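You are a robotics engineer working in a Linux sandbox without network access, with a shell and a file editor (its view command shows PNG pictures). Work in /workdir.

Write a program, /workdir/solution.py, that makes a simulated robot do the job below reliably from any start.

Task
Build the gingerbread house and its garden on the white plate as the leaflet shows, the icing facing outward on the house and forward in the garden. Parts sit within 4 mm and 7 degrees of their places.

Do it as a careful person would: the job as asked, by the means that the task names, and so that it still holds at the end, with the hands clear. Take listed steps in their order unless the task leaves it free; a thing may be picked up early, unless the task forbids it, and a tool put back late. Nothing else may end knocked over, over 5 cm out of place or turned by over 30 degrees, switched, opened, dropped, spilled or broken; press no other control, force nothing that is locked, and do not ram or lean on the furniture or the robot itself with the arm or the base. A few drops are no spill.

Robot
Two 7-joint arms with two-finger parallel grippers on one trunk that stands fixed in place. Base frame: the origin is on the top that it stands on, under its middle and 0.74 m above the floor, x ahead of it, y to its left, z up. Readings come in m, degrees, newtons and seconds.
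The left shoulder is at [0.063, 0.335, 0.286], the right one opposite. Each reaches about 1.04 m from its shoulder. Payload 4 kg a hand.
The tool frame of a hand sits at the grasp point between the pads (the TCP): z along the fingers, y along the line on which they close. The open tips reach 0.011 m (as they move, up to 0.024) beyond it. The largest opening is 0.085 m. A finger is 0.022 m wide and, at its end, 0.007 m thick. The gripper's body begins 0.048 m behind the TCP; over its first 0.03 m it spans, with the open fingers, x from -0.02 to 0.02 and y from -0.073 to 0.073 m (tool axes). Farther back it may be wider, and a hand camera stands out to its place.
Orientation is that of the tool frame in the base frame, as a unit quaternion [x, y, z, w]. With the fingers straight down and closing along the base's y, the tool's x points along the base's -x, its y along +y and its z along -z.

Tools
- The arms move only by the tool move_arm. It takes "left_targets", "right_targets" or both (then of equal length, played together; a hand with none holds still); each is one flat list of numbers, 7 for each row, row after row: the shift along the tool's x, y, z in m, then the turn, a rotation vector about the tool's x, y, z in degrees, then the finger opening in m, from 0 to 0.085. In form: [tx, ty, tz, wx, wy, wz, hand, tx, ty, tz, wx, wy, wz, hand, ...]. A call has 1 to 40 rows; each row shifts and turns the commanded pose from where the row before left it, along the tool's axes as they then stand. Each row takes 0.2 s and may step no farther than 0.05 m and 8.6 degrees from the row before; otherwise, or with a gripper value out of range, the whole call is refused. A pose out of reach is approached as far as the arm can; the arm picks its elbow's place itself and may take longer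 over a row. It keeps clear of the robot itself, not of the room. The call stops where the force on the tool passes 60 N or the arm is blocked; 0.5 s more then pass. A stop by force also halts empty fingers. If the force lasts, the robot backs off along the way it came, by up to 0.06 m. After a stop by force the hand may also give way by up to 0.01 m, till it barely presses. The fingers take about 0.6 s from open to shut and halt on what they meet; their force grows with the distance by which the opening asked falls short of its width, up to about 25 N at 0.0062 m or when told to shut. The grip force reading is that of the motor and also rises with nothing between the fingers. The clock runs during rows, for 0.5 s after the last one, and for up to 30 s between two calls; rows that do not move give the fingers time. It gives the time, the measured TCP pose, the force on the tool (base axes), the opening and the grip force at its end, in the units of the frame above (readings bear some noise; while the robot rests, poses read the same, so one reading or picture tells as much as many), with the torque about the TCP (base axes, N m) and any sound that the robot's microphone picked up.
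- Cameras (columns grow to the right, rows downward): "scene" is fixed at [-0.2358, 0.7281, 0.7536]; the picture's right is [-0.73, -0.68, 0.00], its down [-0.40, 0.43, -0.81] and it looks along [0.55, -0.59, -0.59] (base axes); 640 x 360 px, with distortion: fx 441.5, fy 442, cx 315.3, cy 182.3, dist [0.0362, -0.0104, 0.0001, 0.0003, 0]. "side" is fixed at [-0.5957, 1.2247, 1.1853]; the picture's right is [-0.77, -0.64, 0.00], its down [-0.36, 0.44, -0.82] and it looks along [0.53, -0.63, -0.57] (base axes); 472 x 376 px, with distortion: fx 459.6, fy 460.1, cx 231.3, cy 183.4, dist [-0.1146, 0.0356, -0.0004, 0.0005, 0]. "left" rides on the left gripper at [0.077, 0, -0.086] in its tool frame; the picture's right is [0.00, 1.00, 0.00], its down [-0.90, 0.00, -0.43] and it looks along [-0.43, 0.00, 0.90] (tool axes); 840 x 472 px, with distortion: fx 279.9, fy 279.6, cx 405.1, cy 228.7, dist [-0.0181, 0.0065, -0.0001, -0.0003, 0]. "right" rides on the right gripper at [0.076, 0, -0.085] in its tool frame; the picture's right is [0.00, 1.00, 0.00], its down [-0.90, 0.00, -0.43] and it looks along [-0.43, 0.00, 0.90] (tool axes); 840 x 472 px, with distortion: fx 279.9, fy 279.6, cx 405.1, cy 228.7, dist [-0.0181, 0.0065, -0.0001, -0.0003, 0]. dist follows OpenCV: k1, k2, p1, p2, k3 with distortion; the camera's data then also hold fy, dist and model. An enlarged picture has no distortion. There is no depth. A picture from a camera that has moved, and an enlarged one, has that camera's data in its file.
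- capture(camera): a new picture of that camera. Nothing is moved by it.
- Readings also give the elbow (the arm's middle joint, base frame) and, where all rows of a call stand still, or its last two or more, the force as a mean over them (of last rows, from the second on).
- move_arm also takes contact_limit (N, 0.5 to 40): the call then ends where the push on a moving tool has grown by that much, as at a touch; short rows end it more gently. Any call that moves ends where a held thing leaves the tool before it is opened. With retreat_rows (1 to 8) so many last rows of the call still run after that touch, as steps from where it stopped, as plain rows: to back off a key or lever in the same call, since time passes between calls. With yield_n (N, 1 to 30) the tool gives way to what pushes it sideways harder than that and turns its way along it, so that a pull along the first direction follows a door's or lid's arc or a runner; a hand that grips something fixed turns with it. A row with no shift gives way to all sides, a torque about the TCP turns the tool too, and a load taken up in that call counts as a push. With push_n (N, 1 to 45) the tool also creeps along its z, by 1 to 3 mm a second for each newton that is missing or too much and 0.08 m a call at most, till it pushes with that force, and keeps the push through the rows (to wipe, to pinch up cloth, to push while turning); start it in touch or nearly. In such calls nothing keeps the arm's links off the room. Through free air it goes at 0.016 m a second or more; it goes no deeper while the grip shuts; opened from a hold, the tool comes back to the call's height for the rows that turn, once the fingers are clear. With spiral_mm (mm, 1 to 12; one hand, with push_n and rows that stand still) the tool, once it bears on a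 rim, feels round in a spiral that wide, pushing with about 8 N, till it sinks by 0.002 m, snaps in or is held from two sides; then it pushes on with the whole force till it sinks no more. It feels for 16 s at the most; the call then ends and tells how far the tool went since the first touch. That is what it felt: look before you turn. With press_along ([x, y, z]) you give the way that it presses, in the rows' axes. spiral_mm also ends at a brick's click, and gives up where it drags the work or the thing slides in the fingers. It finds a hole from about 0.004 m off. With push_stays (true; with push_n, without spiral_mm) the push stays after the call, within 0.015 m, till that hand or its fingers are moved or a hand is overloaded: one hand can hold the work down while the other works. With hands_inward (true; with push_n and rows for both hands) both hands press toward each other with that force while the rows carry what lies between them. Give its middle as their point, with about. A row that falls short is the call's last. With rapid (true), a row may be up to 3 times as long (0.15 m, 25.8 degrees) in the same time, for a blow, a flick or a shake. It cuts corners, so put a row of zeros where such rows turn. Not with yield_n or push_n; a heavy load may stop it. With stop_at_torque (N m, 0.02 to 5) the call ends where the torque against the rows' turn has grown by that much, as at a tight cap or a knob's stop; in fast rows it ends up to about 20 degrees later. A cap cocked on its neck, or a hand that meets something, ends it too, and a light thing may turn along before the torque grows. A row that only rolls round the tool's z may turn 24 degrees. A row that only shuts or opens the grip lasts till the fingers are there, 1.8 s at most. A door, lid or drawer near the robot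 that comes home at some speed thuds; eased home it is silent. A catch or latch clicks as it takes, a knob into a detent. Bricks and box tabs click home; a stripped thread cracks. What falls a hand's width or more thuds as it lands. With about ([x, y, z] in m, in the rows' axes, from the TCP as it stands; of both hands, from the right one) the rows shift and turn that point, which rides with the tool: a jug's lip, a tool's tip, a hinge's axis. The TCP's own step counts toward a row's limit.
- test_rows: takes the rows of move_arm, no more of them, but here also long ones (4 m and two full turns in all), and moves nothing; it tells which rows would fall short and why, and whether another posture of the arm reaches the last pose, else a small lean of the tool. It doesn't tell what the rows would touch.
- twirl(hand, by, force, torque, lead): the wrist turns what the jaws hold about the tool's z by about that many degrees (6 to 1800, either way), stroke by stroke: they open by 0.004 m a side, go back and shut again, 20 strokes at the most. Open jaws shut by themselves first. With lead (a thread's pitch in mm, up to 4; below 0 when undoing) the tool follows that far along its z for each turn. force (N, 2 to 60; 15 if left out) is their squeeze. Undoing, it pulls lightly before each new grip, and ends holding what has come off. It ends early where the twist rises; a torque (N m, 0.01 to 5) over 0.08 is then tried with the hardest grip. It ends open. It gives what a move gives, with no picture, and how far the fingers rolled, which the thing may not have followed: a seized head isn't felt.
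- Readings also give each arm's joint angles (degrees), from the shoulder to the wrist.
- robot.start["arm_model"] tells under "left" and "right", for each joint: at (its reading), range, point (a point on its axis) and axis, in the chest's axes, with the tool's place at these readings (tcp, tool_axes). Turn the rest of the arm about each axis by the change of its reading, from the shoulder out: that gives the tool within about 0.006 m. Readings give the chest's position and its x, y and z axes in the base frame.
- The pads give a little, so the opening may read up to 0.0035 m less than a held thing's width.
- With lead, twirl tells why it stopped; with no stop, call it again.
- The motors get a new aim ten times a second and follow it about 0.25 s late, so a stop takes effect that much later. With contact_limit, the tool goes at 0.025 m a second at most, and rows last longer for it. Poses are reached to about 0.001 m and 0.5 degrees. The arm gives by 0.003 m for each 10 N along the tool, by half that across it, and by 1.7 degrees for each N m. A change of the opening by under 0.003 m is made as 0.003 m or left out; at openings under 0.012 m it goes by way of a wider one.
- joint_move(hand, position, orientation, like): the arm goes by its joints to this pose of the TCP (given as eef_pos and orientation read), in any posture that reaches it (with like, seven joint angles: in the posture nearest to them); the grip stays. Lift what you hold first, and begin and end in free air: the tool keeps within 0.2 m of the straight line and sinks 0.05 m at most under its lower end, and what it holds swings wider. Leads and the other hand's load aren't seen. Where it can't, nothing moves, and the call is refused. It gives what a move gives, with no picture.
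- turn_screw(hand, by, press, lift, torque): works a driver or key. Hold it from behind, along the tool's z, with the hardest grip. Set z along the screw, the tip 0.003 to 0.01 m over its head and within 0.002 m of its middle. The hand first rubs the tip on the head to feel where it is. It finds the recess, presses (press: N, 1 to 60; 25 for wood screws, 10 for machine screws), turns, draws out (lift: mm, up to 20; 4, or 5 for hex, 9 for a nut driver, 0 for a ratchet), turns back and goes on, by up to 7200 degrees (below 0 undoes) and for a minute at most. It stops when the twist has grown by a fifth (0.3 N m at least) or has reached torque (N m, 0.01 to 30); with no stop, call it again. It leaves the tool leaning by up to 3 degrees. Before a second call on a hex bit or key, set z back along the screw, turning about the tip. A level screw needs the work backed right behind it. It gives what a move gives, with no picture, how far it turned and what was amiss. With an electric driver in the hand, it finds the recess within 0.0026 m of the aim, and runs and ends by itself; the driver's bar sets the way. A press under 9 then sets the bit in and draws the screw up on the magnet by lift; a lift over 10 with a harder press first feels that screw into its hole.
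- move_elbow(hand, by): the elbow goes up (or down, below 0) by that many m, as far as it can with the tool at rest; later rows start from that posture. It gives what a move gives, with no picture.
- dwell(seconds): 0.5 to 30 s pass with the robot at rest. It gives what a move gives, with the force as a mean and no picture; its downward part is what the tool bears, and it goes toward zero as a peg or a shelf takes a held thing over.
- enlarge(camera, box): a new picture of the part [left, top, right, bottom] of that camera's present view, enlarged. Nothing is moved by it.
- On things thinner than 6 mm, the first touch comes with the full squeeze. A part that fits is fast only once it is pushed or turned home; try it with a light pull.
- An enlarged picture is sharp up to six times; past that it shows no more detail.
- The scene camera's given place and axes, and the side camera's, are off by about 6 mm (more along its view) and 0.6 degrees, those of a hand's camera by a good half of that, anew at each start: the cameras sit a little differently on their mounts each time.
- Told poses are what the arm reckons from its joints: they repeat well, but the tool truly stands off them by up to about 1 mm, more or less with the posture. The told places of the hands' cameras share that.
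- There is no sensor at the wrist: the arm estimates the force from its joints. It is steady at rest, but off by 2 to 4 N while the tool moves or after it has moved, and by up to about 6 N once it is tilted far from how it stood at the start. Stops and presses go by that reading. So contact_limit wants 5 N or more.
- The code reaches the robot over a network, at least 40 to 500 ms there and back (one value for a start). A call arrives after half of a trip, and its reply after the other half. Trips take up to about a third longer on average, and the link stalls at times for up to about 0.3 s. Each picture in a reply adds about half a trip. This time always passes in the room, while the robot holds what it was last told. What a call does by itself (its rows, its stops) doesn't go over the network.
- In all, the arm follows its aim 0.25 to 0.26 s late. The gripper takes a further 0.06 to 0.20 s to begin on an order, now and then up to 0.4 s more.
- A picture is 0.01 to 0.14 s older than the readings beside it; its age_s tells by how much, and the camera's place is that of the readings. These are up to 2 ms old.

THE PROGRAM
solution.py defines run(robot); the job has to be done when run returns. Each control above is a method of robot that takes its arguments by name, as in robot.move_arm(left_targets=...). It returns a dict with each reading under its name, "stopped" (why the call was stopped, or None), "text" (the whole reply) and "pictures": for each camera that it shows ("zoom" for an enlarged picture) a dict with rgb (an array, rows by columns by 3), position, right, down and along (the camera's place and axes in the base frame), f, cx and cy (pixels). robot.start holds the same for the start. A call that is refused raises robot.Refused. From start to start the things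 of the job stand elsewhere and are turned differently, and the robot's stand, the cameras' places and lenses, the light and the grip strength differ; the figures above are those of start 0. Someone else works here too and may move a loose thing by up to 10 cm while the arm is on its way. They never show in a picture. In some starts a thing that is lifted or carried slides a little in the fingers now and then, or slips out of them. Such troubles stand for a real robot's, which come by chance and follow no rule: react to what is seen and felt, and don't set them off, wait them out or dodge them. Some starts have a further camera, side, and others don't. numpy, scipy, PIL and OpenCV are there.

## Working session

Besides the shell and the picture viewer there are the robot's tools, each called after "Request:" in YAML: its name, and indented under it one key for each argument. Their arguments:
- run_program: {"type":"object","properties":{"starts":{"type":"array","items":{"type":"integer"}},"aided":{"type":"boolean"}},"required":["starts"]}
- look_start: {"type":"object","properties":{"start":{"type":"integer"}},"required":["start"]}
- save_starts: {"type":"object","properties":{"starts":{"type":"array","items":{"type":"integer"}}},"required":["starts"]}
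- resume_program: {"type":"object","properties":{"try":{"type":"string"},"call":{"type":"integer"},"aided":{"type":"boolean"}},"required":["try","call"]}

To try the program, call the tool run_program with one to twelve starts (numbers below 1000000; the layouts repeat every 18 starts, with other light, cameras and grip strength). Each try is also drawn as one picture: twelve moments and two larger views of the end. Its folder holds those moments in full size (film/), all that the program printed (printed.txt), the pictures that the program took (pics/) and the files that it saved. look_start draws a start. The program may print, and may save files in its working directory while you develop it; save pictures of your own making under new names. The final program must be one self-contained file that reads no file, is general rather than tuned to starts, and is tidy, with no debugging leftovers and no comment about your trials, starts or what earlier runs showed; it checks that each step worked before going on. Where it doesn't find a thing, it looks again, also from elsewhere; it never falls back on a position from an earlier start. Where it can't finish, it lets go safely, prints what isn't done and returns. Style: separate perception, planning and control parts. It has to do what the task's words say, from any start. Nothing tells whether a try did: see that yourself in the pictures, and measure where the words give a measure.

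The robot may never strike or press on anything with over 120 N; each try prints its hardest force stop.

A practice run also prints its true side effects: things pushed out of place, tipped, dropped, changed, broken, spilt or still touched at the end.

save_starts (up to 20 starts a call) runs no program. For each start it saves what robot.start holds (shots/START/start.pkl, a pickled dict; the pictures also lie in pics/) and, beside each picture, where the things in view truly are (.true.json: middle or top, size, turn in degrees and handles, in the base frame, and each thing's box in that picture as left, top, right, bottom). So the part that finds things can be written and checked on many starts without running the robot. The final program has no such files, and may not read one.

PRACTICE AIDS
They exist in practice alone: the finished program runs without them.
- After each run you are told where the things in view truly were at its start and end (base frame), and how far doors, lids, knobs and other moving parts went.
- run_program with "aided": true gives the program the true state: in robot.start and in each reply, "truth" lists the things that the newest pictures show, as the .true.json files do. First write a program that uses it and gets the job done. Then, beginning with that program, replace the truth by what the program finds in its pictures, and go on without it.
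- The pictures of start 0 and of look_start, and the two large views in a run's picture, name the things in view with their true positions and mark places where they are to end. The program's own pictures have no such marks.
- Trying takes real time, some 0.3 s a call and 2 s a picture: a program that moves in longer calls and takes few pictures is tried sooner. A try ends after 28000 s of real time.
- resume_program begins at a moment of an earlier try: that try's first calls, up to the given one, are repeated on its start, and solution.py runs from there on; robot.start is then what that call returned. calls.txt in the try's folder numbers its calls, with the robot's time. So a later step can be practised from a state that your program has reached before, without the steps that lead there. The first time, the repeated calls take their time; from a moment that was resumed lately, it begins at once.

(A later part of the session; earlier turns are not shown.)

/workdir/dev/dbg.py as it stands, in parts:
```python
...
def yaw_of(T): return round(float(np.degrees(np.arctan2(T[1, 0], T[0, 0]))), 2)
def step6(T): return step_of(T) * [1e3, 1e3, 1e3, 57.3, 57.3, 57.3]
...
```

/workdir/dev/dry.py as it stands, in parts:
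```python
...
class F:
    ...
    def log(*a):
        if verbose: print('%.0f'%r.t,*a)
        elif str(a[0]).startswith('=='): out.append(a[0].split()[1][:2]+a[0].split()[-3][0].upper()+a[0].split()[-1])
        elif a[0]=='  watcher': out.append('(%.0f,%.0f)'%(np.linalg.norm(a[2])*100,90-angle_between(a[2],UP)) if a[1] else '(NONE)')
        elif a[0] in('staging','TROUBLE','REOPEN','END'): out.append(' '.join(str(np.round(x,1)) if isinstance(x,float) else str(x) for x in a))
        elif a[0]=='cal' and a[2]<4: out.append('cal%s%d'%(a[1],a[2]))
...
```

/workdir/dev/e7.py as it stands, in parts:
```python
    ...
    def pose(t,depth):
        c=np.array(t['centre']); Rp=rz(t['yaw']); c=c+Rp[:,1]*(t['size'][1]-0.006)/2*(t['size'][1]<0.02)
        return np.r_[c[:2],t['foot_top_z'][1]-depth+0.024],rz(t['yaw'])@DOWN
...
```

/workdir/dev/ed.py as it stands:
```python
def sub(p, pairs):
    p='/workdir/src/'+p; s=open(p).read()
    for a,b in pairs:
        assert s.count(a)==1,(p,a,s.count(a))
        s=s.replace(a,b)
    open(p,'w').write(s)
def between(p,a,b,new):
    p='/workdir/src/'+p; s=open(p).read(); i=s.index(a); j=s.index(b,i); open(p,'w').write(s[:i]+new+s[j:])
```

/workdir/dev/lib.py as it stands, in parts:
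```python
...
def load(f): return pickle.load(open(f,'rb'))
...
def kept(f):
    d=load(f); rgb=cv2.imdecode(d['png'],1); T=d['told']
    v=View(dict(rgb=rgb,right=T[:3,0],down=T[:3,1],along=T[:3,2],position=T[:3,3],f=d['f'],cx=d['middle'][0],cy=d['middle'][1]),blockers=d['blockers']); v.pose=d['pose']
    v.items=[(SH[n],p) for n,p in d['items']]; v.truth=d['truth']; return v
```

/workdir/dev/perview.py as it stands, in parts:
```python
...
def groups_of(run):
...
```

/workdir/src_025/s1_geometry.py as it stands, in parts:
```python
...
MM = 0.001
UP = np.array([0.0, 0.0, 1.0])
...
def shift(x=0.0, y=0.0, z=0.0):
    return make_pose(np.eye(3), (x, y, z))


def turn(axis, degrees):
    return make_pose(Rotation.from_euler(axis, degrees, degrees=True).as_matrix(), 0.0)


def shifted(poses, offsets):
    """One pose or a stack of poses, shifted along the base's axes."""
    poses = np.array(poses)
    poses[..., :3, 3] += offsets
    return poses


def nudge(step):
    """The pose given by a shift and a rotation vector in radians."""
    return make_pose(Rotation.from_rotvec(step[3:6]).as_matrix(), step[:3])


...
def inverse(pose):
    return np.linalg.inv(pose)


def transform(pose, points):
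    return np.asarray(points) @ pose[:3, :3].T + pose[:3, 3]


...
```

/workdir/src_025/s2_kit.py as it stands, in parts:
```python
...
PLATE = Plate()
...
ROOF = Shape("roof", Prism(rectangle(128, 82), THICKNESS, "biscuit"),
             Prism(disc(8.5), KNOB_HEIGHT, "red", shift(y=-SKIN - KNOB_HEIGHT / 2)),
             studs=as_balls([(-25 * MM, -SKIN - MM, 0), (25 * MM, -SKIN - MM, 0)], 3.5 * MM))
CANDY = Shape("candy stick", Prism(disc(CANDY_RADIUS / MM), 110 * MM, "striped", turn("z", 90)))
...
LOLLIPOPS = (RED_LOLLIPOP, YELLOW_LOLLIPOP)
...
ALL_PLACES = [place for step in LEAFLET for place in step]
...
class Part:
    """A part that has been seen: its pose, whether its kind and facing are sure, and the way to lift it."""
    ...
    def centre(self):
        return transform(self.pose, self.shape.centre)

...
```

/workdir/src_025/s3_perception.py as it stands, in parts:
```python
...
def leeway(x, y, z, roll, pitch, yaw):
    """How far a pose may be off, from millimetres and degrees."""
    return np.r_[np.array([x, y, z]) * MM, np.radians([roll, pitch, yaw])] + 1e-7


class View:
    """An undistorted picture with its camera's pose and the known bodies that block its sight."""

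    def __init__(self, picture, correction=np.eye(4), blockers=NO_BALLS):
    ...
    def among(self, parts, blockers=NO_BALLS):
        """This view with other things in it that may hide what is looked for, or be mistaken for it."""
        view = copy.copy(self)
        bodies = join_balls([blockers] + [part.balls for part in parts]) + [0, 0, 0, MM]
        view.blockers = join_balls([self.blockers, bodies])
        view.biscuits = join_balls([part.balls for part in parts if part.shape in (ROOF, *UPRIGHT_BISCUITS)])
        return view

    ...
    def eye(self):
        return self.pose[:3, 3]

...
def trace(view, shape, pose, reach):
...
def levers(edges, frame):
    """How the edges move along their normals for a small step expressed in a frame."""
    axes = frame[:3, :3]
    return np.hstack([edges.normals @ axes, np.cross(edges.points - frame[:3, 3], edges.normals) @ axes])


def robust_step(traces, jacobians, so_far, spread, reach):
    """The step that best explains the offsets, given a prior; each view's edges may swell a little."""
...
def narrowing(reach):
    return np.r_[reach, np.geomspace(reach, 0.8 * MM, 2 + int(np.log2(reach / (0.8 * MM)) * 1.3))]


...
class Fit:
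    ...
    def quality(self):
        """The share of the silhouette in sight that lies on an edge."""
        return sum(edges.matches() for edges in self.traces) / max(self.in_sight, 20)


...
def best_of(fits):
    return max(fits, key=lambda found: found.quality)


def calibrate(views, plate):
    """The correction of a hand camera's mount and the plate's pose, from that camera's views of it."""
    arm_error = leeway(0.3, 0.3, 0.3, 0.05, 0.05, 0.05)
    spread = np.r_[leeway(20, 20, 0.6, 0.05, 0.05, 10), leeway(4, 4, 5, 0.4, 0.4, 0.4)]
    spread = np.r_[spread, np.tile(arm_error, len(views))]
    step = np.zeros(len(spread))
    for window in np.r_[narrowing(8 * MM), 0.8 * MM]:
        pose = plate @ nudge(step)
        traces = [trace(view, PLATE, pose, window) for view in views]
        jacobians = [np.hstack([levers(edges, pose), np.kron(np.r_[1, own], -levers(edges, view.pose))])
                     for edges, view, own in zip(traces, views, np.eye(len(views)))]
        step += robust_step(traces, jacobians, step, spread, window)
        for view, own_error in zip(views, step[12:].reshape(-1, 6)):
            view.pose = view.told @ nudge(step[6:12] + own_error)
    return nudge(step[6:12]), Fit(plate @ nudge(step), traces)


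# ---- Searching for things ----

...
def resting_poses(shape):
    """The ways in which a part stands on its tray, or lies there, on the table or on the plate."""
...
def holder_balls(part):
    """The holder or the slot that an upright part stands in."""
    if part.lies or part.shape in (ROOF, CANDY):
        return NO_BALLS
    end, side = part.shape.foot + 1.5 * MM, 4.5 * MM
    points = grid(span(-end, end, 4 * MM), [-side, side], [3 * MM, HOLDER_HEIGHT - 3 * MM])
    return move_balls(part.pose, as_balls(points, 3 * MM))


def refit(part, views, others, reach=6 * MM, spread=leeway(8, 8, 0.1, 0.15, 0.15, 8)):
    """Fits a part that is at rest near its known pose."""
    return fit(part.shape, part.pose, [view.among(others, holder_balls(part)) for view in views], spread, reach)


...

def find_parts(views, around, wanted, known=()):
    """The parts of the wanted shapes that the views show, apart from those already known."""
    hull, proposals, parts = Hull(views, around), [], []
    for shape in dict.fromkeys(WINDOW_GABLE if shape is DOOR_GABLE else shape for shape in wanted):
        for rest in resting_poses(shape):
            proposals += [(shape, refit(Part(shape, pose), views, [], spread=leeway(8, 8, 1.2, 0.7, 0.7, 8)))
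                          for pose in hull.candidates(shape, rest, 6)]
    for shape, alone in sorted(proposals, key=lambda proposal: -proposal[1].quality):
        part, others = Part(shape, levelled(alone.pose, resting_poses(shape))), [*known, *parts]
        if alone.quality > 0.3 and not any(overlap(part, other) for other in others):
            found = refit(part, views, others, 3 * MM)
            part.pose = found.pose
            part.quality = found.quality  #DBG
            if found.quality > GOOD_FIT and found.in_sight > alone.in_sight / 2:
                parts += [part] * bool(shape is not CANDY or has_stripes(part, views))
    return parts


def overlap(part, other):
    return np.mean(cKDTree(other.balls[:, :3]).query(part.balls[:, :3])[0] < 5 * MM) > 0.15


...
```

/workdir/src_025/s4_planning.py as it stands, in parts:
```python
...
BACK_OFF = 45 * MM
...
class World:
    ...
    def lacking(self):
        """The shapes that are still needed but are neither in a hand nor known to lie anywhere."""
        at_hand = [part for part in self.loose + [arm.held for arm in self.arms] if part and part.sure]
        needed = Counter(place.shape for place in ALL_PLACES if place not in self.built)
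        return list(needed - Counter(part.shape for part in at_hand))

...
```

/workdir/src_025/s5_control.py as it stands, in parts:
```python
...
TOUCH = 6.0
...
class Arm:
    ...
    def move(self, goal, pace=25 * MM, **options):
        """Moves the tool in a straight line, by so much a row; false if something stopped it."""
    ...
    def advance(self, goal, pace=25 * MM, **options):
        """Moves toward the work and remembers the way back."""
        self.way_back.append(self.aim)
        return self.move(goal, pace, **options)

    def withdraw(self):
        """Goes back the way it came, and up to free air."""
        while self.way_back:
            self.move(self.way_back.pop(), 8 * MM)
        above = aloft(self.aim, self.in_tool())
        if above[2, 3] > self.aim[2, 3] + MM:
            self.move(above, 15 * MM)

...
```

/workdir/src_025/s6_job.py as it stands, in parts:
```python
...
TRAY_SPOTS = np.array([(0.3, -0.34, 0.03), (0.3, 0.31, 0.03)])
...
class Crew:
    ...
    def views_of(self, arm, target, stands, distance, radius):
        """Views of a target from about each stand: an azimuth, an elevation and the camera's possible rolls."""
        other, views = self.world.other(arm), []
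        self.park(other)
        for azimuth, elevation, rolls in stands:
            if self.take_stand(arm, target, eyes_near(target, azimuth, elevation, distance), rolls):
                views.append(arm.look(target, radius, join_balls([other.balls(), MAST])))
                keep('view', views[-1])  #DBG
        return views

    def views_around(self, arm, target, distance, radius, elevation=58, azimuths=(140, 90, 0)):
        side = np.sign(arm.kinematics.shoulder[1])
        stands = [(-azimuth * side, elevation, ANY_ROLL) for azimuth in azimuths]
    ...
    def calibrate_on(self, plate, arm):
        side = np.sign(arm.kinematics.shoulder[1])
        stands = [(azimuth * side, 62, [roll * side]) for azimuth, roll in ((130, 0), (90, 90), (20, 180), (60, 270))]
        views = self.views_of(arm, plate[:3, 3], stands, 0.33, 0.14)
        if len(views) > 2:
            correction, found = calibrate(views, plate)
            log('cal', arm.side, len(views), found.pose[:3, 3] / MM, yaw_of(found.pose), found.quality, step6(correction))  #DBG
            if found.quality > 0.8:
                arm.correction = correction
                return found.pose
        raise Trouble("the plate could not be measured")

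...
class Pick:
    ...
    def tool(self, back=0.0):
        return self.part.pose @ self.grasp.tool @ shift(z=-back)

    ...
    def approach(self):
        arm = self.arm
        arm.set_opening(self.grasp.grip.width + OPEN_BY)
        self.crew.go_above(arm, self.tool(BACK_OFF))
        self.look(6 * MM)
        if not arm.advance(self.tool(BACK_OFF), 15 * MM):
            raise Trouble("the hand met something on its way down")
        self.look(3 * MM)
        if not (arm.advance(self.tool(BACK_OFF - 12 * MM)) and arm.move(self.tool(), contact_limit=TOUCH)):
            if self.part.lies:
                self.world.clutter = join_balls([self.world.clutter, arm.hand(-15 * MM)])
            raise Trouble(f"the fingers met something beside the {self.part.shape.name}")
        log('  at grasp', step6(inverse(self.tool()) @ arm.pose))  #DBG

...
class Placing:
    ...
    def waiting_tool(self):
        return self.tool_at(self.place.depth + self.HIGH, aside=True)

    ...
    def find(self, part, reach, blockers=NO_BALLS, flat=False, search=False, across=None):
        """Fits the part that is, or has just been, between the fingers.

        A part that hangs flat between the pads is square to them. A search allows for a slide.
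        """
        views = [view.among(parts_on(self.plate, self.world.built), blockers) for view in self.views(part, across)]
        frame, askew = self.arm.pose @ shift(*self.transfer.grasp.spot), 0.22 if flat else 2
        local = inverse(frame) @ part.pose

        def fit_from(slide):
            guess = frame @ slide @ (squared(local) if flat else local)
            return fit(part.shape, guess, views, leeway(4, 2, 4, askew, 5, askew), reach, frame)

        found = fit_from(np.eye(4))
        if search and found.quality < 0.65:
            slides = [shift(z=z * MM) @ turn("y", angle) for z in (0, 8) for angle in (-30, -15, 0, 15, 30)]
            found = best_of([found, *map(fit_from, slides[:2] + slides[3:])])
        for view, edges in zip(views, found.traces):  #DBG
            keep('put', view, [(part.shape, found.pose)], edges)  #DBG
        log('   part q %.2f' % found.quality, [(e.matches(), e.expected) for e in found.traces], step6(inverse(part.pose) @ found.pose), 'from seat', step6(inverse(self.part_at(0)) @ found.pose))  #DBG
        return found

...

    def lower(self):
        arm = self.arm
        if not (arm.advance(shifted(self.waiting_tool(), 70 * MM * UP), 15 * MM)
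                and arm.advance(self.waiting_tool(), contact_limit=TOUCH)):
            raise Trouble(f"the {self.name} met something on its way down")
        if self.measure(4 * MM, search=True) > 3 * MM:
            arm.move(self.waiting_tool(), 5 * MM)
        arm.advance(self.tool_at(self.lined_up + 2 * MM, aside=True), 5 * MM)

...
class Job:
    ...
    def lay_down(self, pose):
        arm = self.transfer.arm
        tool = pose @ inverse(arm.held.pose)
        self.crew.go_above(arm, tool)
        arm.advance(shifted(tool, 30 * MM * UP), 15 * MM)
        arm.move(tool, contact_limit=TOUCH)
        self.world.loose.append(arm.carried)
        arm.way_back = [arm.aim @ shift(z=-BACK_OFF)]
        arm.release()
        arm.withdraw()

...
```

View /workdir/v/a.png

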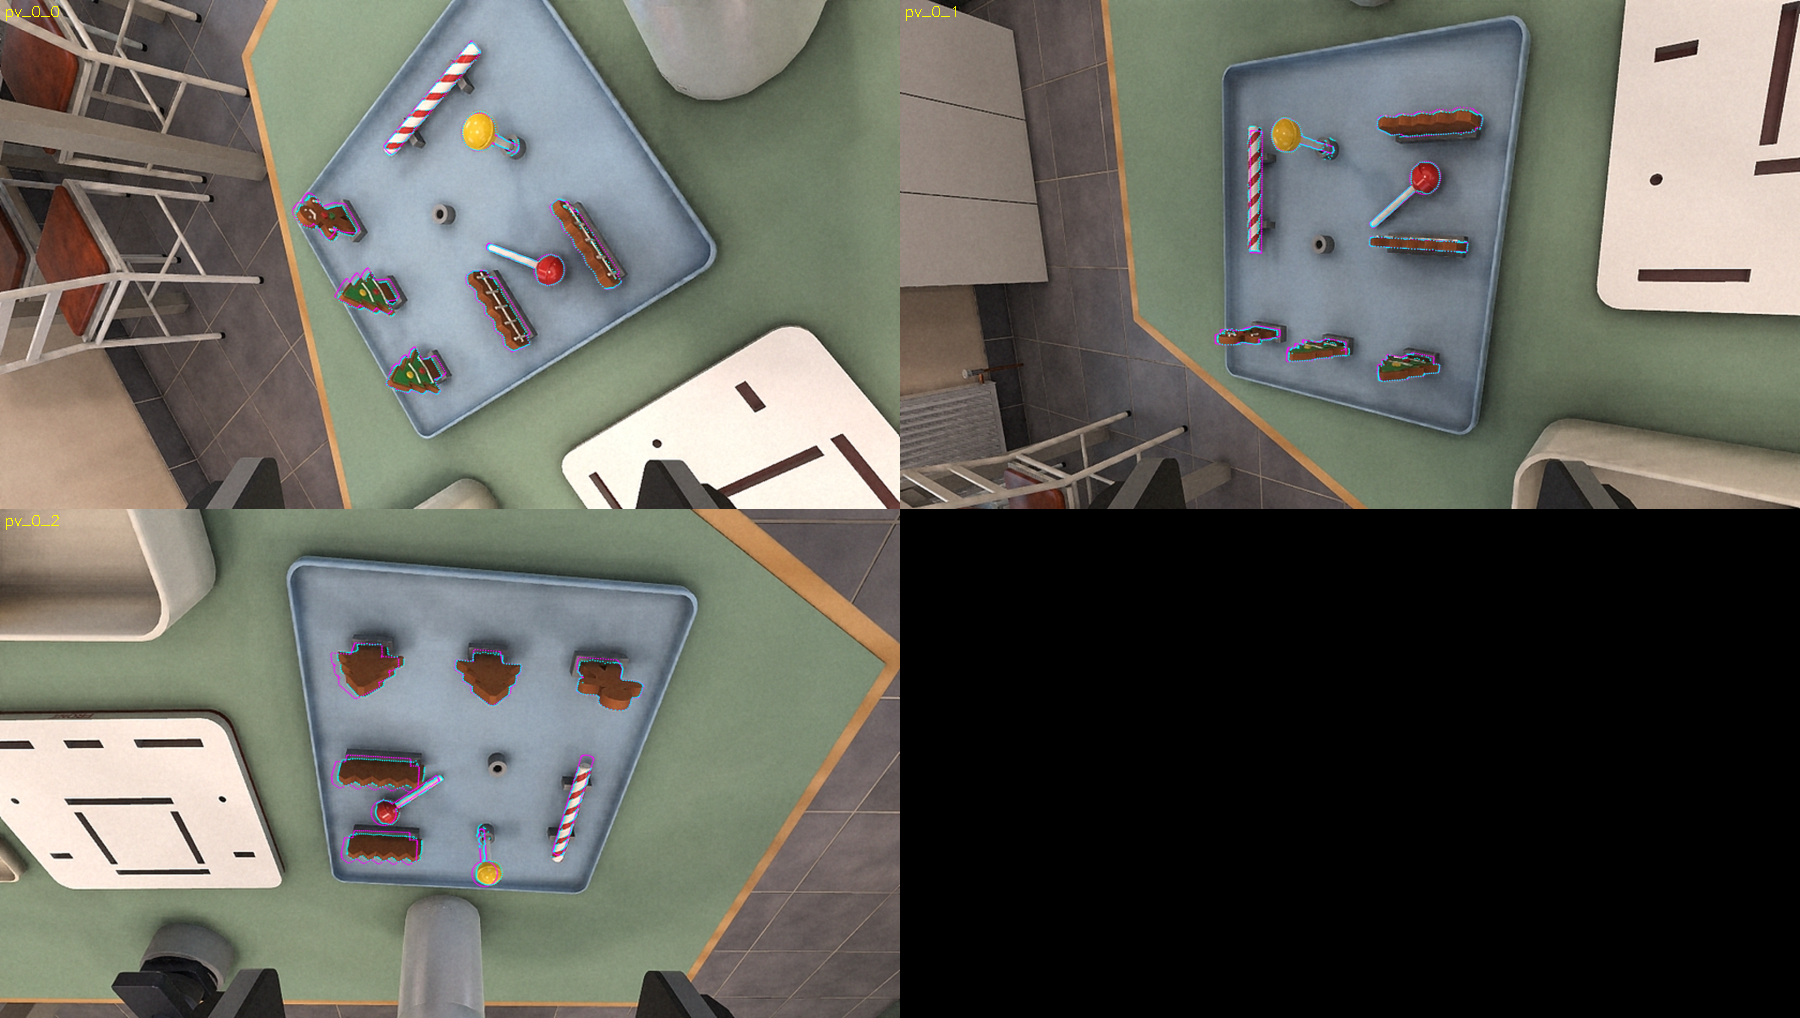

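```bash
cd /workdir/dev && cat > perview2.py <<'E'
exec(open('perview.py').read().split("if __name__")[0])
import json
def adjust(views,parts,free):
    """joint fit of part x,y,yaw + per-view 6dof"""
    n=len(parts); base=[v.pose.copy() for v in views]; poses=[p.pose.copy() for p in parts]
    spread=np.r_[np.tile(leeway(10,10,0.05,0.05,0.05,5),n),np.concatenate([f for f in free])]
    step=np.zeros(len(spread))
    for window in np.r_[narrowing(7*MM),0.8*MM]:
        traces=[];jac=[]
        for i,p in enumerate(parts):
            frame=shift(*transform(poses[i],p.shape.centre)); p.pose=frame@nudge(step[6*i:6*i+6])@inverse(frame)@poses[i]
        for j,v in enumerate(views):
            v.pose=base[j]@nudge(step[6*(n+j):6*(n+j)+6])
            for i,p in enumerate(parts):
                e=trace(v.among([o for o in parts if o is not p],holder_balls(p)),p.shape,p.pose,window)
                J=np.zeros((len(e.pixel),len(spread))); J[:,6*i:6*i+6]=levers(e,shift(*p.centre)); J[:,6*(n+j):6*(n+j)+6]=-levers(e,v.pose)
                traces.append(e);jac.append(J)
        step+=robust_step(traces,jac,step,spread,window)
    return step[6*n:].reshape(-1,6)*[1e3,1e3,1e3,57.3,57.3,57.3],Fit(None,traces).quality
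if __name__=='__main__':
  for run in sys.argv[1:]:
    g=groups_of(run)[0]; spot=TRAY_SPOTS[0]
    views=[kept(f) for f in g]
    parts=[p for p in find_parts(views,spot,list(dict.fromkeys(p.shape for p in ALL_PLACES)),[]) if p.shape is not CANDY]
    q0=np.mean([p.quality for p in parts])
    s,q=adjust(views,parts,[leeway(3,3,3,.4,.4,.4)]*3)
    print(run[-12:],'q %.2f -> %.2f'%(q0,q)); 
    for v,x in zip(views,s): print('    ',x,' eye',v.eye*1000, 'along',v.pose[:3,2],'right',v.pose[:3,0])
    print('   ',[(p.shape.name[:4],tuple(np.round(p.centre[:2]/MM,1))) for p in parts])
E
python3 perview2.py ../runs/025_start82 ../runs/025_start83 ../runs/025_start81 ../runs/025_start80 ../runs/025_start79| sed 's/np.float64//g'; python3 -c "
import json,glob
f=glob.glob('/workdir/shots/10/pics/*scene*.true.json')[0]; d=json.load(open(f)); print([(t['name'],t['centre']) for t in d['things']])"
```

```text
/025_start82 q 0.62 -> 0.92
     [-1.12  0.75 -2.54  0.18  0.02 -0.03]  eye [ 129.33 -196.43  389.3 ] along [ 0.54 -0.15 -0.83] right [-0.65  0.55 -0.53]
     [-1.65  0.2  -2.6   0.04  0.14 -0.04]  eye [ 299.62 -117.83  389.85] along [ 0.24 -0.51 -0.83] right [-0.    0.85 -0.52]
     [ 0.38  2.04 -3.54 -0.07 -0.4  -0.45]  eye [ 525.6  -340.28  389.31] along [-0.72  0.   -0.69] right [ 0.   -1.   -0.01]
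    [('red ', ((256.1), (-304.2))), ('fenc', ((290.4), (-279.8))), ('fenc', ((205.1), (-274.4))), ('yell', ((208.7), (-375.6))), ('ging', ((375.4), (-452.2))), ('tree', ((380.8), (-366.5))), ('tree', ((386.2), (-280.8)))]
/025_start83 q 0.85 -> 0.92
     [-2.03  1.02 -3.78  0.06  0.28  0.1 ]  eye [ 128.77 -196.75  391.05] along [ 0.55 -0.14 -0.83] right [-0.65  0.55 -0.53]
     [-0.84  0.58 -3.11  0.13  0.12 -0.19]  eye [ 299.33 -115.55  389.29] along [ 0.24 -0.52 -0.82] right [-0.    0.85 -0.53]
     [ 1.45  2.51 -3.71  0.07 -0.23 -0.27]  eye [ 524.07 -338.95  390.86] along [-0.72  0.   -0.7 ] right [ 0.   -1.   -0.01]
    [('fenc', ((286.6), (-275.8))), ('red ', ((338.4), (-356.6))), ('fenc', ((201.2), (-275.4))), ('yell', ((210.9), (-376.7))), ('ging', ((381.7), (-443.0))), ('tree', ((382.4), (-271.5))), ('tree', ((381.8), (-357.3)))]
/025_start81 q 0.76 -> 0.91
     [ 0.7  -0.73 -3.39 -0.13 -0.18  0.09]  eye [ 128.47 -195.97  388.49] along [ 0.23 -0.2  -0.95] right [-0.64 -0.77  0.  ]
     [ 1.07  0.25 -3.18 -0.08 -0.1  -0.05]  eye [ 299.7  -115.29  387.75] along [-0.   -0.31 -0.95] right [-1. -0.  0.]
     [-0.78 -0.63 -3.05 -0.29  0.2   0.02]  eye [ 473.41 -341.12  415.28] along [-0.4   0.25 -0.88] right [-0.91 -0.    0.41]
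    [('fenc', ((308.0), (-214.3))), ('red ', ((372.9), (-258.5))), ('ging', ((400.9), (-382.4))), ('fenc', ((222.6), (-212.8))), ('yell', ((230.8), (-314.1))), ('tree', ((403.7), (-211.3))), ('tree', ((402.4), (-297.0)))]
/025_start80 q 0.75 -> 0.93
     [-1.2   0.7  -3.6  -0.11  0.03  0.06]  eye [ 128.9  -195.4   390.14] along [ 0.55 -0.14 -0.82] right [-0.65  0.55 -0.53]
     [ 0.79  0.2  -3.77 -0.12 -0.08 -0.05]  eye [ 299.75 -114.34  388.67] along [ 0.24 -0.52 -0.82] right [-0.    0.85 -0.53]
     [ 2.9   1.49 -3.26  0.14 -0.14 -0.22]  eye [ 523.1  -341.69  389.7 ] along [-0.72  0.   -0.69] right [ 0.   -1.   -0.01]
    [('red ', ((316.8), (-338.8))), ('fenc', ((204.6), (-243.1))), ('fenc', ((290.0), (-239.9))), ('yell', ((218.6), (-343.6))), ('ging', ((392.2), (-402.6))), ('tree', ((388.8), (-317.2))), ('tree', ((385.4), (-231.2)))]
/025_start79 q 0.89 -> 0.90
     [ 1.    0.08 -3.1  -0.08 -0.17  0.13]  eye [ 126.37 -197.66  388.39] along [ 0.23 -0.19 -0.95] right [-0.64 -0.77 -0.  ]
     [ 0.63  0.43 -2.77 -0.09 -0.06 -0.01]  eye [ 298.05 -115.97  388.09] along [ 0.   -0.3  -0.95] right [-1.  0. -0.]
     [-0.3  -0.18 -4.27 -0.14  0.   -0.07]  eye [ 470.99 -340.86  416.87] along [-0.39  0.25 -0.89] right [-0.91  0.    0.41]
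    [('fenc', ((199.6), (-259.5))), ('yell', ((207.1), (-360.7))), ('red ', ((336.2), (-292.9))), ('ging', ((376.3), (-431.0))), ('fenc', ((285.2), (-261.9))), ('tree', ((378.5), (-345.3))), ('tree', ((380.8), (-259.6)))]
[('building plate', [0.23, -0.028, 0.008]), ('door gable', [0.318, 0.334, 0.063]), ('window gable', [0.393, 0.334, 0.063]), ('side wall biscuit', [0.249, 0.334, 0.037]), ('side wall biscuit', [0.184, 0.334, 0.037]), ('biscuit tree', [0.383, -0.281, 0.043]), ('biscuit tree', [0.377, -0.366, 0.043]), ('gingerbread man', [0.372, -0.45, 0.04]), ('biscuit fence', [0.204, -0.274, 0.026]), ('biscuit fence', [0.289, -0.28, 0.026]), ('roof biscuit', [0.361, 0.199, 0.016]), ('roof biscuit', [0.217, 0.199, 0.016]), ('candy stick', [0.238, -0.452, 0.021]), ('red lollipop', [0.253, -0.3, 0.014]), ('yellow lollipop', [0.208, -0.375, 0.042]), ('yellow t-shirt', [0.539, -0.02, 0.04])]
```

```bash
cd /workdir/dev && python3 - <<'E'
from ed import *
between('s3_perception.py','def calibrate(views, plate):','# ---- Searching for things ----','''def adjust(views, parts, part_spread, stand_spread, mount_spread=leeway(0, 0, 0, 0, 0, 0)):
    """Moves one camera's views and the parts until they agree; gives the error of its mount and the quality."""
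    spread = np.r_[mount_spread, np.tile(stand_spread, len(views)), np.tile(part_spread, len(parts))]
    steps, unknowns = np.zeros((len(spread) // 6, 6)), np.eye(len(spread) // 6)
    stands, guesses = [view.pose for view in views], [(shift(*part.centre), part.pose) for part in parts]
    for window in np.r_[narrowing(8 * MM), 0.8 * MM]:
        traces, jacobians = [], []
        for (i, view), (j, part) in itertools.product(enumerate(views, 1), enumerate(parts, 1 + len(views))):
            among = view.among([other for other in parts if other is not part], holder_balls(part))
            traces.append(trace(among, part.shape, part.pose, window))
            jacobians.append(np.kron(unknowns[j], levers(traces[-1], shift(*part.centre)))
                             - np.kron(unknowns[0] + unknowns[i], levers(traces[-1], view.pose)))
        steps += robust_step(traces, jacobians, steps.ravel(), spread, window).reshape(-1, 6)
        for view, stand, step in zip(views, stands, steps[1:]):
            view.pose = stand @ nudge(steps[0] + step)
        for part, (frame, guess), step in zip(parts, guesses, steps[1 + len(views):]):
            part.pose = frame @ nudge(step) @ inverse(frame) @ guess
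    return nudge(steps[0]), Fit(None, traces).quality


''')
sub('s3_perception.py',[
("    if part.lies or part.shape in (ROOF, CANDY):\n","    if part.lies or part.shape in (ROOF, CANDY, PLATE):\n"),
])
E
cat > adjtest.py <<'E'
exec(open('perview.py').read().split("if __name__")[0])
ALL=list(dict.fromkeys(p.shape for p in ALL_PLACES))
runs=sorted(glob.glob('../runs/025_*'))+sorted(glob.glob('../runs/024_*'))+sorted(glob.glob('../runs/018_*'))
def show(parts): return ' '.join('%s:%d%s'%(p.shape.name[:3],100*p.quality,'' if abs(p.pose[2,3]-resting_poses(p.shape)[0][2,3])<.001 or p.shape in LOLLIPOPS and not p.lies else '(z%.0f)'%(p.pose[2,3]/MM)) for p in parts)
for run in runs[int(sys.argv[1])::2]:
    g=groups_of(run)[0]; spot=TRAY_SPOTS[0]
    views=[kept(f) for f in g]
    GOOD_FIT=0.35; t0=time.time()
    parts=find_parts(views,spot,ALL,[]); t1=time.time()
    a=show(parts)
    adjust(views,parts,leeway(8,8,.1,.15,.15,8),leeway(1.5,1.5,1.5,.25,.25,.25)); t2=time.time()
    parts=find_parts(views,spot,ALL,[])
    print(run[-11:],'%.0f %.0fs'%(t1-t0,t2-t1),a,'\n            ->',show(parts),flush=True)
E
python3 adjtest.py 0 > /tmp/a0 2>&1 & python3 adjtest.py 1 > /tmp/a1 2>&1; wait; cat /tmp/a0 /tmp/a1
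```

```text
025_start55 4 1s red:90 fen:95 fen:95 gin:93 yel:92 tre:84 tre:78 can:70 
            -> fen:97 red:97 fen:95 gin:93 yel:93 tre:82 tre:80 can:76
025_start57 4 1s red:95 gin:92 yel:91 fen:75 fen:89 tre:68 tre:65 can:68 
            -> red:96 fen:96 gin:91 fen:93 yel:89 tre:76 can:71 tre:68
025_start62 4 1s red:97 fen:78 fen:82 gin:82 yel:89 tre:73 tre:70 can:68 
            -> red:99 fen:95 fen:97 gin:90 yel:91 tre:83 tre:79 can:74
025_start78 4 1s fen:93 fen:82 yel:93 red:97 gin:88 tre:70 can:69 tre:69 
            -> fen:97 fen:97 yel:93 red:97 gin:88 tre:81 tre:77 can:74
025_start80 4 1s red:90 fen:84 fen:73 yel:79 gin:70 can:67 tre:62 tre:60 
            -> red:100 fen:98 fen:97 yel:94 gin:87 tre:86 tre:80 can:73
025_start82 4 1s red:72 fen:68 fen:56 yel:69 gin:59 tre:51 can:51(z10) tre:55 can:49 
            -> red:94 fen:97 fen:96 yel:94 gin:90 tre:87 tre:82 can:70
024_start66 4 1s red:93 fen:90 yel:93 fen:85 gin:86 can:73 tre:66 tre:63 
            -> red:94 fen:94 yel:90 fen:91 gin:84 tre:74 can:74 tre:67
024_start68 4 1s fen:56 fen:61 gin:82 red:88 yel:88 tre:67 tre:62 can:61 
            -> fen:96 fen:96 red:91 gin:91 yel:90 tre:75 can:74 tre:72
024_start70 3 0s red:96 fen:74 fen:70 gin:89 yel:93 tre:68 tre:65 can:68 
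            -> red:96 gin:92 fen:94 fen:92 yel:92 tre:78 tre:75 can:69
024_start72 3 0s red:97 fen:76 fen:83 gin:86 tre:75 yel:89 tre:69 can:75 
            -> red:97 fen:96 fen:96 gin:90 yel:89 tre:87 tre:81 can:75
024_start74 3 0s fen:95 fen:93 gin:91 red:88 yel:89 tre:78 tre:76 can:71 
            -> fen:96 fen:94 gin:91 red:89 yel:87 tre:79 tre:80 can:74
024_start76 4 1s red:93 fen:83 fen:88 yel:92 gin:86 tre:70 can:71 tre:67 
            -> red:95 fen:94 fen:94 yel:93 gin:85 tre:77 can:74 tre:70
018_start48 4 1s fen:85 red:88 fen:79 yel:86 gin:85 tre:72 red:47(z19) can:61 tre:64 
            -> red:94 fen:95 fen:94 gin:91 yel:87 tre:80 can:73 tre:73
018_start50 4 1s fen:78 fen:95 yel:94 gin:92 red:88 tre:69 tre:72 can:70 
            -> fen:98 fen:96 yel:95 gin:93 red:90 tre:80 tre:80 can:71
018_start52 4 1s fen:78 fen:77 red:89 gin:86 yel:92 tre:78 tre:72 can:62 
            -> fen:97 fen:96 red:94 gin:91 yel:92 tre:86 tre:84 can:71
018_start54 4 1s red:95 fen:96 fen:95 gin:88 yel:83 tre:80 tre:79 can:71 
            -> red:96 fen:96 fen:96 gin:90 yel:87 tre:84 tre:80 can:75
018_start60 4 1s fen:97 fen:97 yel:94 gin:90 red:94 tre:83 tre:78 can:68 
            -> fen:98 fen:97 gin:91 yel:92 red:96 tre:80 tre:80 can:71
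018_start64 4 1s red:96 fen:95 fen:94 gin:90 yel:87 tre:76 tre:72 can:73 
            -> red:97 fen:95 fen:95 gin:88 yel:87 tre:85 tre:76 can:73
025_start56 4 1s gin:93 fen:69 red:90 fen:71 yel:88 tre:74 tre:69 can:70 
            -> fen:94 gin:94 fen:93 red:90 yel:89 tre:79 tre:77 can:72
025_start58 4 1s fen:90 red:68 fen:88 yel:70 gin:68 tre:68 can:52 tre:63 
            -> red:98 fen:96 fen:96 yel:94 gin:88 tre:85 tre:78 can:73
025_start63 4 1s red:98 gin:88 fen:68 fen:71 yel:94 tre:70 tre:64 can:75 
            -> red:99 gin:95 fen:92 fen:92 yel:91 tre:80 tre:77 can:75
025_start79 4 1s fen:96 yel:94 red:91 gin:92 fen:93 tre:78 tre:76 can:66 
            -> fen:97 yel:95 red:93 fen:95 gin:92 tre:80 tre:76 can:70
025_start81 4 1s fen:64 red:97 gin:87 fen:59 yel:88 tre:68 tre:68 can:71 
            -> red:98 fen:93 gin:95 fen:88 yel:88 tre:82 tre:83 can:72
025_start83 4 1s fen:82 red:95 fen:90 yel:90 gin:89 tre:73 can:71 tre:70 
            -> fen:98 red:96 fen:96 yel:95 gin:91 tre:86 tre:76 can:74
024_start67 4 1s red:99 fen:94 fen:96 yel:92 gin:90 tre:78 tre:75 can:69 
            -> red:98 fen:96 fen:94 yel:91 gin:88 tre:76 tre:73 can:70
024_start69 4 1s red:94 yel:96 fen:86 fen:82 gin:82 tre:71 can:71 tre:67 
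            -> yel:93 red:94 fen:92 fen:92 gin:85 can:73 tre:69 tre:71 yel:35 yel:37(z19)
024_start71 3 0s red:86 gin:79 fen:55 yel:78 fen:60 can:58 tre:58 tre:60 
            -> red:93 gin:93 fen:93 fen:90 yel:91 tre:74 can:73 tre:73
024_start73 3 0s fen:82 red:96 fen:82 yel:92 gin:89 tre:72 tre:74 can:74 
            -> fen:98 red:97 fen:95 gin:93 yel:91 tre:80 tre:80 can:74
024_start75 2 0s yel:94 red:90 fen:84 fen:74 gin:77 tre:63 can:70 tre:55 
            -> red:94 yel:94 fen:92 fen:92 gin:88 tre:75 can:74 tre:61
024_start77 3 0s red:87 fen:95 gin:93 fen:93 yel:92 tre:83 tre:80 can:70 
            -> red:92 fen:96 gin:94 fen:95 yel:91 tre:84 tre:78 can:73
018_start49 4 1s red:99 fen:80 fen:67 yel:93 gin:90 tre:75 tre:73 can:66 
            -> red:99 fen:98 fen:96 yel:93 gin:89 tre:83 tre:80 can:70
018_start51 4 1s red:94 fen:80 fen:91 yel:94 gin:89 tre:74 tre:72 can:70 
            -> red:94 fen:93 yel:94 fen:94 gin:90 tre:76 can:73 tre:71
018_start53 4 1s fen:80 fen:78 red:91 gin:92 yel:89 tre:83 tre:76 can:70 
            -> fen:98 fen:96 red:91 gin:93 yel:91 tre:81 tre:80 can:74
018_start59 3 1s red:89 yel:72 gin:83 fen:85 fen:84 can:70 tre:69 tre:61 
            -> red:96 gin:90 yel:90 fen:87 fen:91 can:74 tre:76 tre:59
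018_start61 4 1s fen:88 fen:89 red:95 yel:95 gin:88 tre:78 tre:77 can:67 
            -> fen:97 fen:97 red:94 yel:92 gin:91 tre:81 tre:79 can:74
018_start65 4 1s fen:81 red:96 fen:81 gin:92 yel:91 tre:82 tre:75 can:71 
            -> fen:98 red:95 fen:95 gin:92 tre:87 yel:92 tre:79 can:74
```

```bash
cd /workdir/dev && python3 - <<'E'
from ed import *
sub('s3_perception.py',[
('''def find_parts(views, around, wanted, known=()):
    """The parts of the wanted shapes that the views show, apart from those already known."""''',
'''def find_parts(views, around, wanted, known, least_quality=GOOD_FIT):
    """The parts of the wanted shapes that the views show, apart from those already known."""'''),
("            if found.quality > GOOD_FIT and found.in_sight > alone.in_sight / 2:","            if found.quality > least_quality and found.in_sight > alone.in_sight / 2:"),
('''def refit(part, views, others, reach=6 * MM, spread=leeway(8, 8, 0.1, 0.15, 0.15, 8)):''','''def refit(part, views, others, reach=6 * MM, spread=AT_REST):'''),
('''    return np.r_[np.array([x, y, z]) * MM, np.radians([roll, pitch, yaw])] + 1e-7

''','''    return np.r_[np.array([x, y, z]) * MM, np.radians([roll, pitch, yaw])] + 1e-7


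AT_REST = leeway(8, 8, 0.1, 0.15, 0.15, 8)

'''),
('''def overlap(part, other):''','''def reconcile(views, parts):
    """Sets views right by the parts in them: an arm's reckoning is off a little differently at each stand."""
    if parts:
        adjust(views, [copy.copy(part) for part in parts], AT_REST, leeway(1.5, 1.5, 1.5, 0.25, 0.25, 0.25))


def overlap(part, other):'''),
('''# ---- Searching for things ----
''','''def calibrate(views, pose):
    """From a hand camera's views of the plate: the error of its mount, the plate's pose and the quality."""
    plate, stand_spread = Part(PLATE, pose), leeway(0.3, 0.3, 0.3, 0.05, 0.05, 0.05)
    error, quality = adjust(views, [plate], leeway(20, 20, 0.6, 0.05, 0.05, 10), stand_spread,
                            leeway(4, 4, 5, 0.4, 0.4, 0.4))
    return error, plate.pose, quality


# ---- Searching for things ----
'''),
])
sub('s6_job.py',[
('''            correction, found = calibrate(views, plate)
            log('cal', arm.side, len(views), found.pose[:3, 3] / MM, yaw_of(found.pose), found.quality, step6(correction))  #DBG
            if found.quality > 0.8:
                arm.correction = correction
                return found.pose
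''','''            error, plate, quality = calibrate(views, plate)
            log('cal', arm.side, len(views), plate[:3, 3] / MM, yaw_of(plate), quality, step6(error))  #DBG
            if quality > 0.8:
                arm.correction = arm.correction @ error
                return plate
'''),
('''            return views
        for part in list(world.loose):
''','''            return views
        reconcile(views, world.loose + find_parts(views, spot, world.lacking(), world.parts(arm), 0.4))
        for part in list(world.loose):
'''),
# contact-limited moves
('''        if not (arm.advance(self.tool(BACK_OFF - 12 * MM)) and arm.move(self.tool(), contact_limit=TOUCH)):''',
 '''        if not (arm.advance(self.tool(BACK_OFF - 12 * MM)) and arm.feel_toward(self.tool())):'''),
('''        if not (arm.advance(shifted(self.waiting_tool(), 70 * MM * UP), 15 * MM)
                and arm.advance(self.waiting_tool(), contact_limit=TOUCH)):
''','''        if not (arm.advance(shifted(waiting, 70 * MM * UP), 15 * MM) and arm.feel_toward(waiting)):
'''),
('''    def lower(self):
        arm = self.arm
''','''    def lower(self):
        arm, waiting = self.arm, self.waiting_tool()
'''),
("        arm.move(tool, contact_limit=TOUCH)\n","        arm.feel_toward(tool)\n"),
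# slide search
('''        if search and found.quality < 0.65:
            slides = [shift(z=z * MM) @ turn("y", angle) for z in (0, 8) for angle in (-30, -15, 0, 15, 30)]
            found = best_of([found, *map(fit_from, slides[:2] + slides[3:])])
''','''        if search and found.quality < 0.6:
            slides = [shift(z=z * MM) @ turn("y", angle) for z in (0, 8) for angle in (-30, -15, 0, 15, 30)]
            slid = best_of(map(fit_from, slides[:2] + slides[3:]))
            found = slid if slid.quality > found.quality + 0.15 else found
'''),
])
sub('s5_control.py',[
('''    def withdraw(self):''','''    def feel_toward(self, goal):
        """Advances gently; false at a touch. As the force reading wanders, a touch counts the second time."""
        return self.advance(goal, contact_limit=TOUCH) or self.move(goal, contact_limit=TOUCH)

    def withdraw(self):'''),
])
E
grep -n "TROUBLE\|part q\|watcher\|== " ../runs/025_start55/log.txt | tail -50 | cut -c1-220; cat dry.py
```

```text
193:[ 399 c209]    part q 0.94 [(207, 217), (180, 194)] [-1.71  0.65 -1.08  0.25  0.18 -0.26] from seat [ -1.01  -4.   152.62   0.35   0.1   -0.12]
198:[ 406 c213]    part q 0.86 [(191, 218), (142, 168)] [ 1.29  0.61  1.92 -0.   -0.03  0.11] from seat [ 1.25 -5.42 28.93  0.09  0.05 -0.01]
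203:[ 410 c217]    part q 0.84 [(176, 184), (104, 149)] [-0.08 -0.41 -0.69 -0.18 -0.02  0.2 ] from seat [ 0.89 -0.45 14.89 -0.28 -0.28  0.06]
211:[ 414 c222]    part q 0.85 [(168, 176), (73, 107)] [ 0.07 -0.64 -0.85 -0.23  0.01 -0.02] from seat [-0.08 -0.15  7.78 -0.24  0.08  0.03]
219:[ 422 c228]    part q 0.88 [(151, 158), (90, 117)] [-0.43  0.58  0.3   0.16  0.1  -0.1 ] from seat [-0.35  0.19  0.12  0.17  0.08 -0.1 ]
221:[ 427 c230] == roof by right cost 4.1
236:[ 480 c255]   watcher True [0.18 0.1  0.16]
241:[ 480 c257]    part q 0.97 [(141, 152), (206, 207)] [ 0.08  0.51 -0.68 -0.58 -0.03 -0.22] from seat [  0.14 -79.07  52.68  -0.57  -0.09  -0.31]
246:[ 486 c261]    part q 0.94 [(149, 155), (199, 216)] [-0.08  0.19  0.13  0.19 -0.14 -0.12] from seat [  0.94 -26.12  -0.71   0.23  -0.14  -0.31]
251:[ 490 c265]    part q 0.93 [(128, 133), (187, 207)] [ 0.13 -0.07  0.13  0.07  0.06 -0.02] from seat [ -0.28 -12.93   0.15  -0.1   -0.19   0.31]
259:[ 494 c270]    part q 0.93 [(126, 131), (185, 202)] [-0.06 -0.08 -0.11  1.22 -0.06  0.72] from seat [ 0.22 -6.48  0.04  1.46  0.01  0.61]
267:[ 502 c276]    part q 0.93 [(143, 146), (153, 173)] [-0.11 -0.27 -0.1   0.21  0.18 -0.28] from seat [-0.15 -0.21  0.1   0.2   0.17 -0.28]
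269:[ 508 c278] == roof by right cost 4.5
284:[ 557 c303]   watcher True [0.08 0.28 0.15]
289:[ 557 c305]    part q 0.92 [(128, 141), (183, 197)] [ 0.49  0.19 -0.84 -0.11  0.08 -0.12] from seat [  0.09 -79.19  53.46  -0.23   0.07   0.17]
294:[ 563 c309]    part q 0.91 [(117, 131), (118, 128)] [ 0.04  0.35 -0.19  0.28 -0.01  0.43] from seat [  0.02 -25.87  -0.22   0.39  -0.17   0.28]
299:[ 566 c313]    part q 0.92 [(115, 129), (105, 110)] [ 0.07  0.14 -0.22 -0.3  -0.1   0.12] from seat [  0.2  -12.85  -0.08  -0.22  -0.01  -0.19]
307:[ 571 c318]    part q 0.88 [(113, 128), (77, 87)] [ 0.23 -0.19  0.31  0.9   0.28 -0.  ] from seat [ 0.49 -7.08  0.18  1.01  0.36  0.12]
315:[ 578 c324]    part q 0.96 [(89, 90), (88, 95)] [-0.06  0.51  0.48 -0.07  0.27  0.23] from seat [ 0.13  0.15  0.09 -0.09  0.29  0.22]
317:[ 586 c327] == candy stick by right cost 2.3
328:[ 624 c346]   watcher True [0.22 0.06 0.12]
333:[ 624 c348]    part q 0.66 [(100, 142), (86, 140)] [-0.39 -1.14 -0.08  0.16  0.21  0.02] from seat [-0.22 -0.8  34.57  0.05  0.4   0.05]
338:[ 630 c352]    part q 0.69 [(107, 143), (86, 136)] [ 0.48  0.56  0.51  0.04 -0.2   0.11] from seat [-0.02  0.2  23.9  -0.01 -0.06 -0.01]
343:[ 633 c356]    part q 0.72 [(117, 143), (84, 136)] [-0.13  0.12 -0.04  0.02  0.1   0.02] from seat [ 0.21 -0.02 21.46  0.02 -0.01  0.05]
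351:[ 639 c361]    part q 0.81 [(126, 143), (99, 135)] [-0.18 -0.23 -0.61 -0.47  0.26 -0.01] from seat [-0.97 -0.34  4.63 -0.45  0.05  0.01]
358:[ 645 c366]    part q 0.88 [(147, 161), (73, 90)] [ 0.39 -0.58  1.17 -0.33  0.06 -0.31] from seat [ 0.37 -0.44  0.74 -0.34  0.02 -0.3 ]
360:[ 651 c368] == tree by left cost 1.5
371:[ 703 c389]   watcher True [-0.   -0.21  0.16]
376:[ 703 c391]    part q 0.73 [(0, 7), (95, 123)] [-2.17  0.34 -1.16 -0.09  0.09 -0.21] from seat [ -7.2    0.71 152.76  -0.02   0.44  -0.21]
381:[ 710 c395]    part q 0.84 [(59, 76), (103, 118)] [ 0.56 -0.02  0.77  0.18  0.1  -0.09] from seat [-4.73  0.36 28.36  0.37  0.19 -0.28]
386:[ 714 c399]    part q 0.77 [(52, 80), (99, 115)] [-0.18 -0.08  0.15 -0.21  0.19 -0.03] from seat [ 0.53  0.32 14.86 -0.22  0.05  0.24]
394:[ 718 c404]    part q 0.88 [(62, 72), (89, 100)] [0.15 1.05 0.21 0.9  0.3  1.01] from seat [0.05 0.3  8.2  0.69 0.24 0.69]
402:[ 726 c410]    part q 0.80 [(63, 70), (83, 113)] [ 0.4   1.24  1.05  0.81 -0.54  1.92] from seat [ 0.16  1.19  0.8   0.81 -0.52  1.9 ]
404:[ 733 c413] == tree by right cost 2.5
415:[ 779 c432]   watcher True [0.07 0.28 0.15]
420:[ 779 c434]    part q 0.79 [(5, 12), (85, 102)] [ 0.57 -0.18 -0.25 -0.08  0.21  0.02] from seat [  4.71  -0.3  153.36  -0.08   0.25  -0.04]
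425:[ 786 c438]    part q 0.76 [(39, 73), (103, 113)] [-0.25  0.49 -0.6   0.03  0.07  0.01] from seat [ 5.29  0.35 27.49  0.05  0.21  0.29]
430:[ 790 c442]    part q 0.82 [(51, 72), (99, 111)] [ 0.16 -0.34  0.29  0.01  0.07 -0.02] from seat [-0.1  -1.05 15.   -0.28 -0.07 -0.32]
438:[ 794 c447]    part q 0.85 [(44, 56), (78, 87)] [-0.54 -0.85  0.01 -0.71  0.2   1.48] from seat [-0.42 -0.74  8.13 -0.56  0.45  1.62]
446:[ 802 c453]    part q 0.88 [(75, 80), (86, 103)] [-0.76 -0.49  0.89 -0.34  0.77  0.49] from seat [-0.76 -0.41  0.81 -0.35  0.78  0.48]
448:[ 808 c455] == yellow lollipop by left cost 1.3
462:[ 866 c481]   watcher True [ 0.08 -0.28  0.15]
467:[ 866 c483]    part q 0.68 [(58, 97), (82, 109)] [-15.75   9.42   2.46  11.08  10.36  -1.88] from seat [-16.06   9.81 153.6   11.31  10.29  -1.73]
468:[ 880 c488]   watcher True [0.18 0.1  0.16]
473:[ 880 c490]    part q 0.69 [(48, 48), (15, 43)] [ 21.06  15.08   7.48  13.72 -21.38   6.89] from seat [ 20.35  15.3  158.23  13.6  -21.36   6.8 ]
478:[ 916 c506] TROUBLE the left arm has no free way
485:[ 971 c530] TROUBLE the left arm has no free way
492:[1026 c554] TROUBLE the left arm has no free way
499:[1080 c577] TROUBLE the left arm has no free way
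506:[1136 c601] TROUBLE the left arm has no free way
import lib, sys
from lib import *
G=vars(lib)
SH={p.shape.name:p.shape for p in ALL_PLACES}
class Fake:
    class Refused(Exception): pass
    def __init__(s,k):
        s.start=load(f'/workdir/shots/{k}/start.pkl'); s.kin={a:Kinematics(s.start,a) for a in ('left','right')}
        s.q={a:np.radians(s.start[a+'_joint angles']) for a in s.kin}; s.T={a:s.kin[a].tool for a in s.kin}; s.g={a:.085 for a in s.kin}; s.t=0; s.calls=0; s.pics=0
    def reply(s):
        r=dict(stopped=None,time=s.t,text=''); s.calls+=1
        for a in s.kin:
            r.update({a+'_eef_pos':s.T[a][:3,3],a+'_orientation':Rotation.from_matrix(s.T[a][:3,:3]).as_quat(),a+'_joint angles':np.degrees(s.q[a]),a+'_ft_force':[0,0,0],a+'_finger_gap':s.g[a],a+'_gripper_force':5})
        return r
    def joint_move(s,hand,position,orientation,like):
        q=np.radians(like); s.t+=np.degrees(np.abs(q-s.q[hand]).max())/20+1; s.q[hand]=q; s.T[hand]=make_pose(Rotation.from_quat(orientation).as_matrix(),position); return s.reply()
    def move_arm(s,left_targets=None,right_targets=None,**kw):
        a='left' if left_targets else 'right'; rows=np.reshape(left_targets or right_targets,(-1,7)); assert len(rows)<=40,len(rows)
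        for r in rows: s.T[a]=s.T[a]@nudge(np.r_[r[:3],np.radians(r[3:6])]); s.g[a]=r[6]
        q,m=s.kin[a].solve(s.T[a][None]); 
        if m[0]<0: print('  !margin',a,m)
        s.q[a]=q[0]; s.t+=.2*len(rows)+.8; return s.reply()
    def enlarge(s,camera,box): s.pics+=1; return dict(pictures=dict(zoom=s.start['pictures'][camera]))
class F:
    def __init__(s,p): s.pose=p; s.quality=1; s.in_sight=100; s.traces=[Edges(*[np.zeros(0)]*4,0)]
verbose='-v' in sys.argv
for k in [int(a) for a in sys.argv[1:] if a!='-v'] or range(18):
    plate,ps=load('/workdir/dev/parts.pkl')[k]; r=Fake(k); out=[]
    def log(*a):
        if verbose: print('%.0f'%r.t,*a)
        elif str(a[0]).startswith('=='): out.append(a[0].split()[1][:2]+a[0].split()[-3][0].upper()+a[0].split()[-1])
        elif a[0]=='  watcher': out.append('(%.0f,%.0f)'%(np.linalg.norm(a[2])*100,90-angle_between(a[2],UP)) if a[1] else '(NONE)')
        elif a[0] in('staging','TROUBLE','REOPEN','END'): out.append(' '.join(str(np.round(x,1)) if isinstance(x,float) else str(x) for x in a))
        elif a[0]=='cal' and a[2]<4: out.append('cal%s%d'%(a[1],a[2]))
    nop=lambda *a,**k:None
    def fp(views,spot,wanted,known):
        if len(views)<3: out.append('survey%d'%len(views))
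        got=[(n,p) for n,p in ps if np.abs(p[:2,3]-spot[:2]).max()<.25]
        ps[:]=[x for x in ps if not any(x is g or x[1] is g[1] for g in got)]
        return [Part(SH[n],levelled(p,resting_poses(SH[n]))) for n,p in got]
    G.update(log=log,keep=nop,noted=nop,begin=nop,report_parts=nop,save_state=nop,step6=step_of,colour_maps=nop,
        restore=nop,give_up=lambda s:True,find_clutter=lambda *a:NO_BALLS,find_plate=lambda v,s,b:F(plate),calibrate=lambda v,p:(np.eye(4),F(p)),find_parts=fp,identify=lambda p,v,o:p,fit=lambda s,g,*a,**k:F(g))
    G['print']=nop; t0=time.time(); run(r)
    print(k,' '.join(out),'| sim %.0f calls %d pics %d cpu %.0f'%(r.t,r.calls,r.pics,time.time()-t0),flush=True)
```

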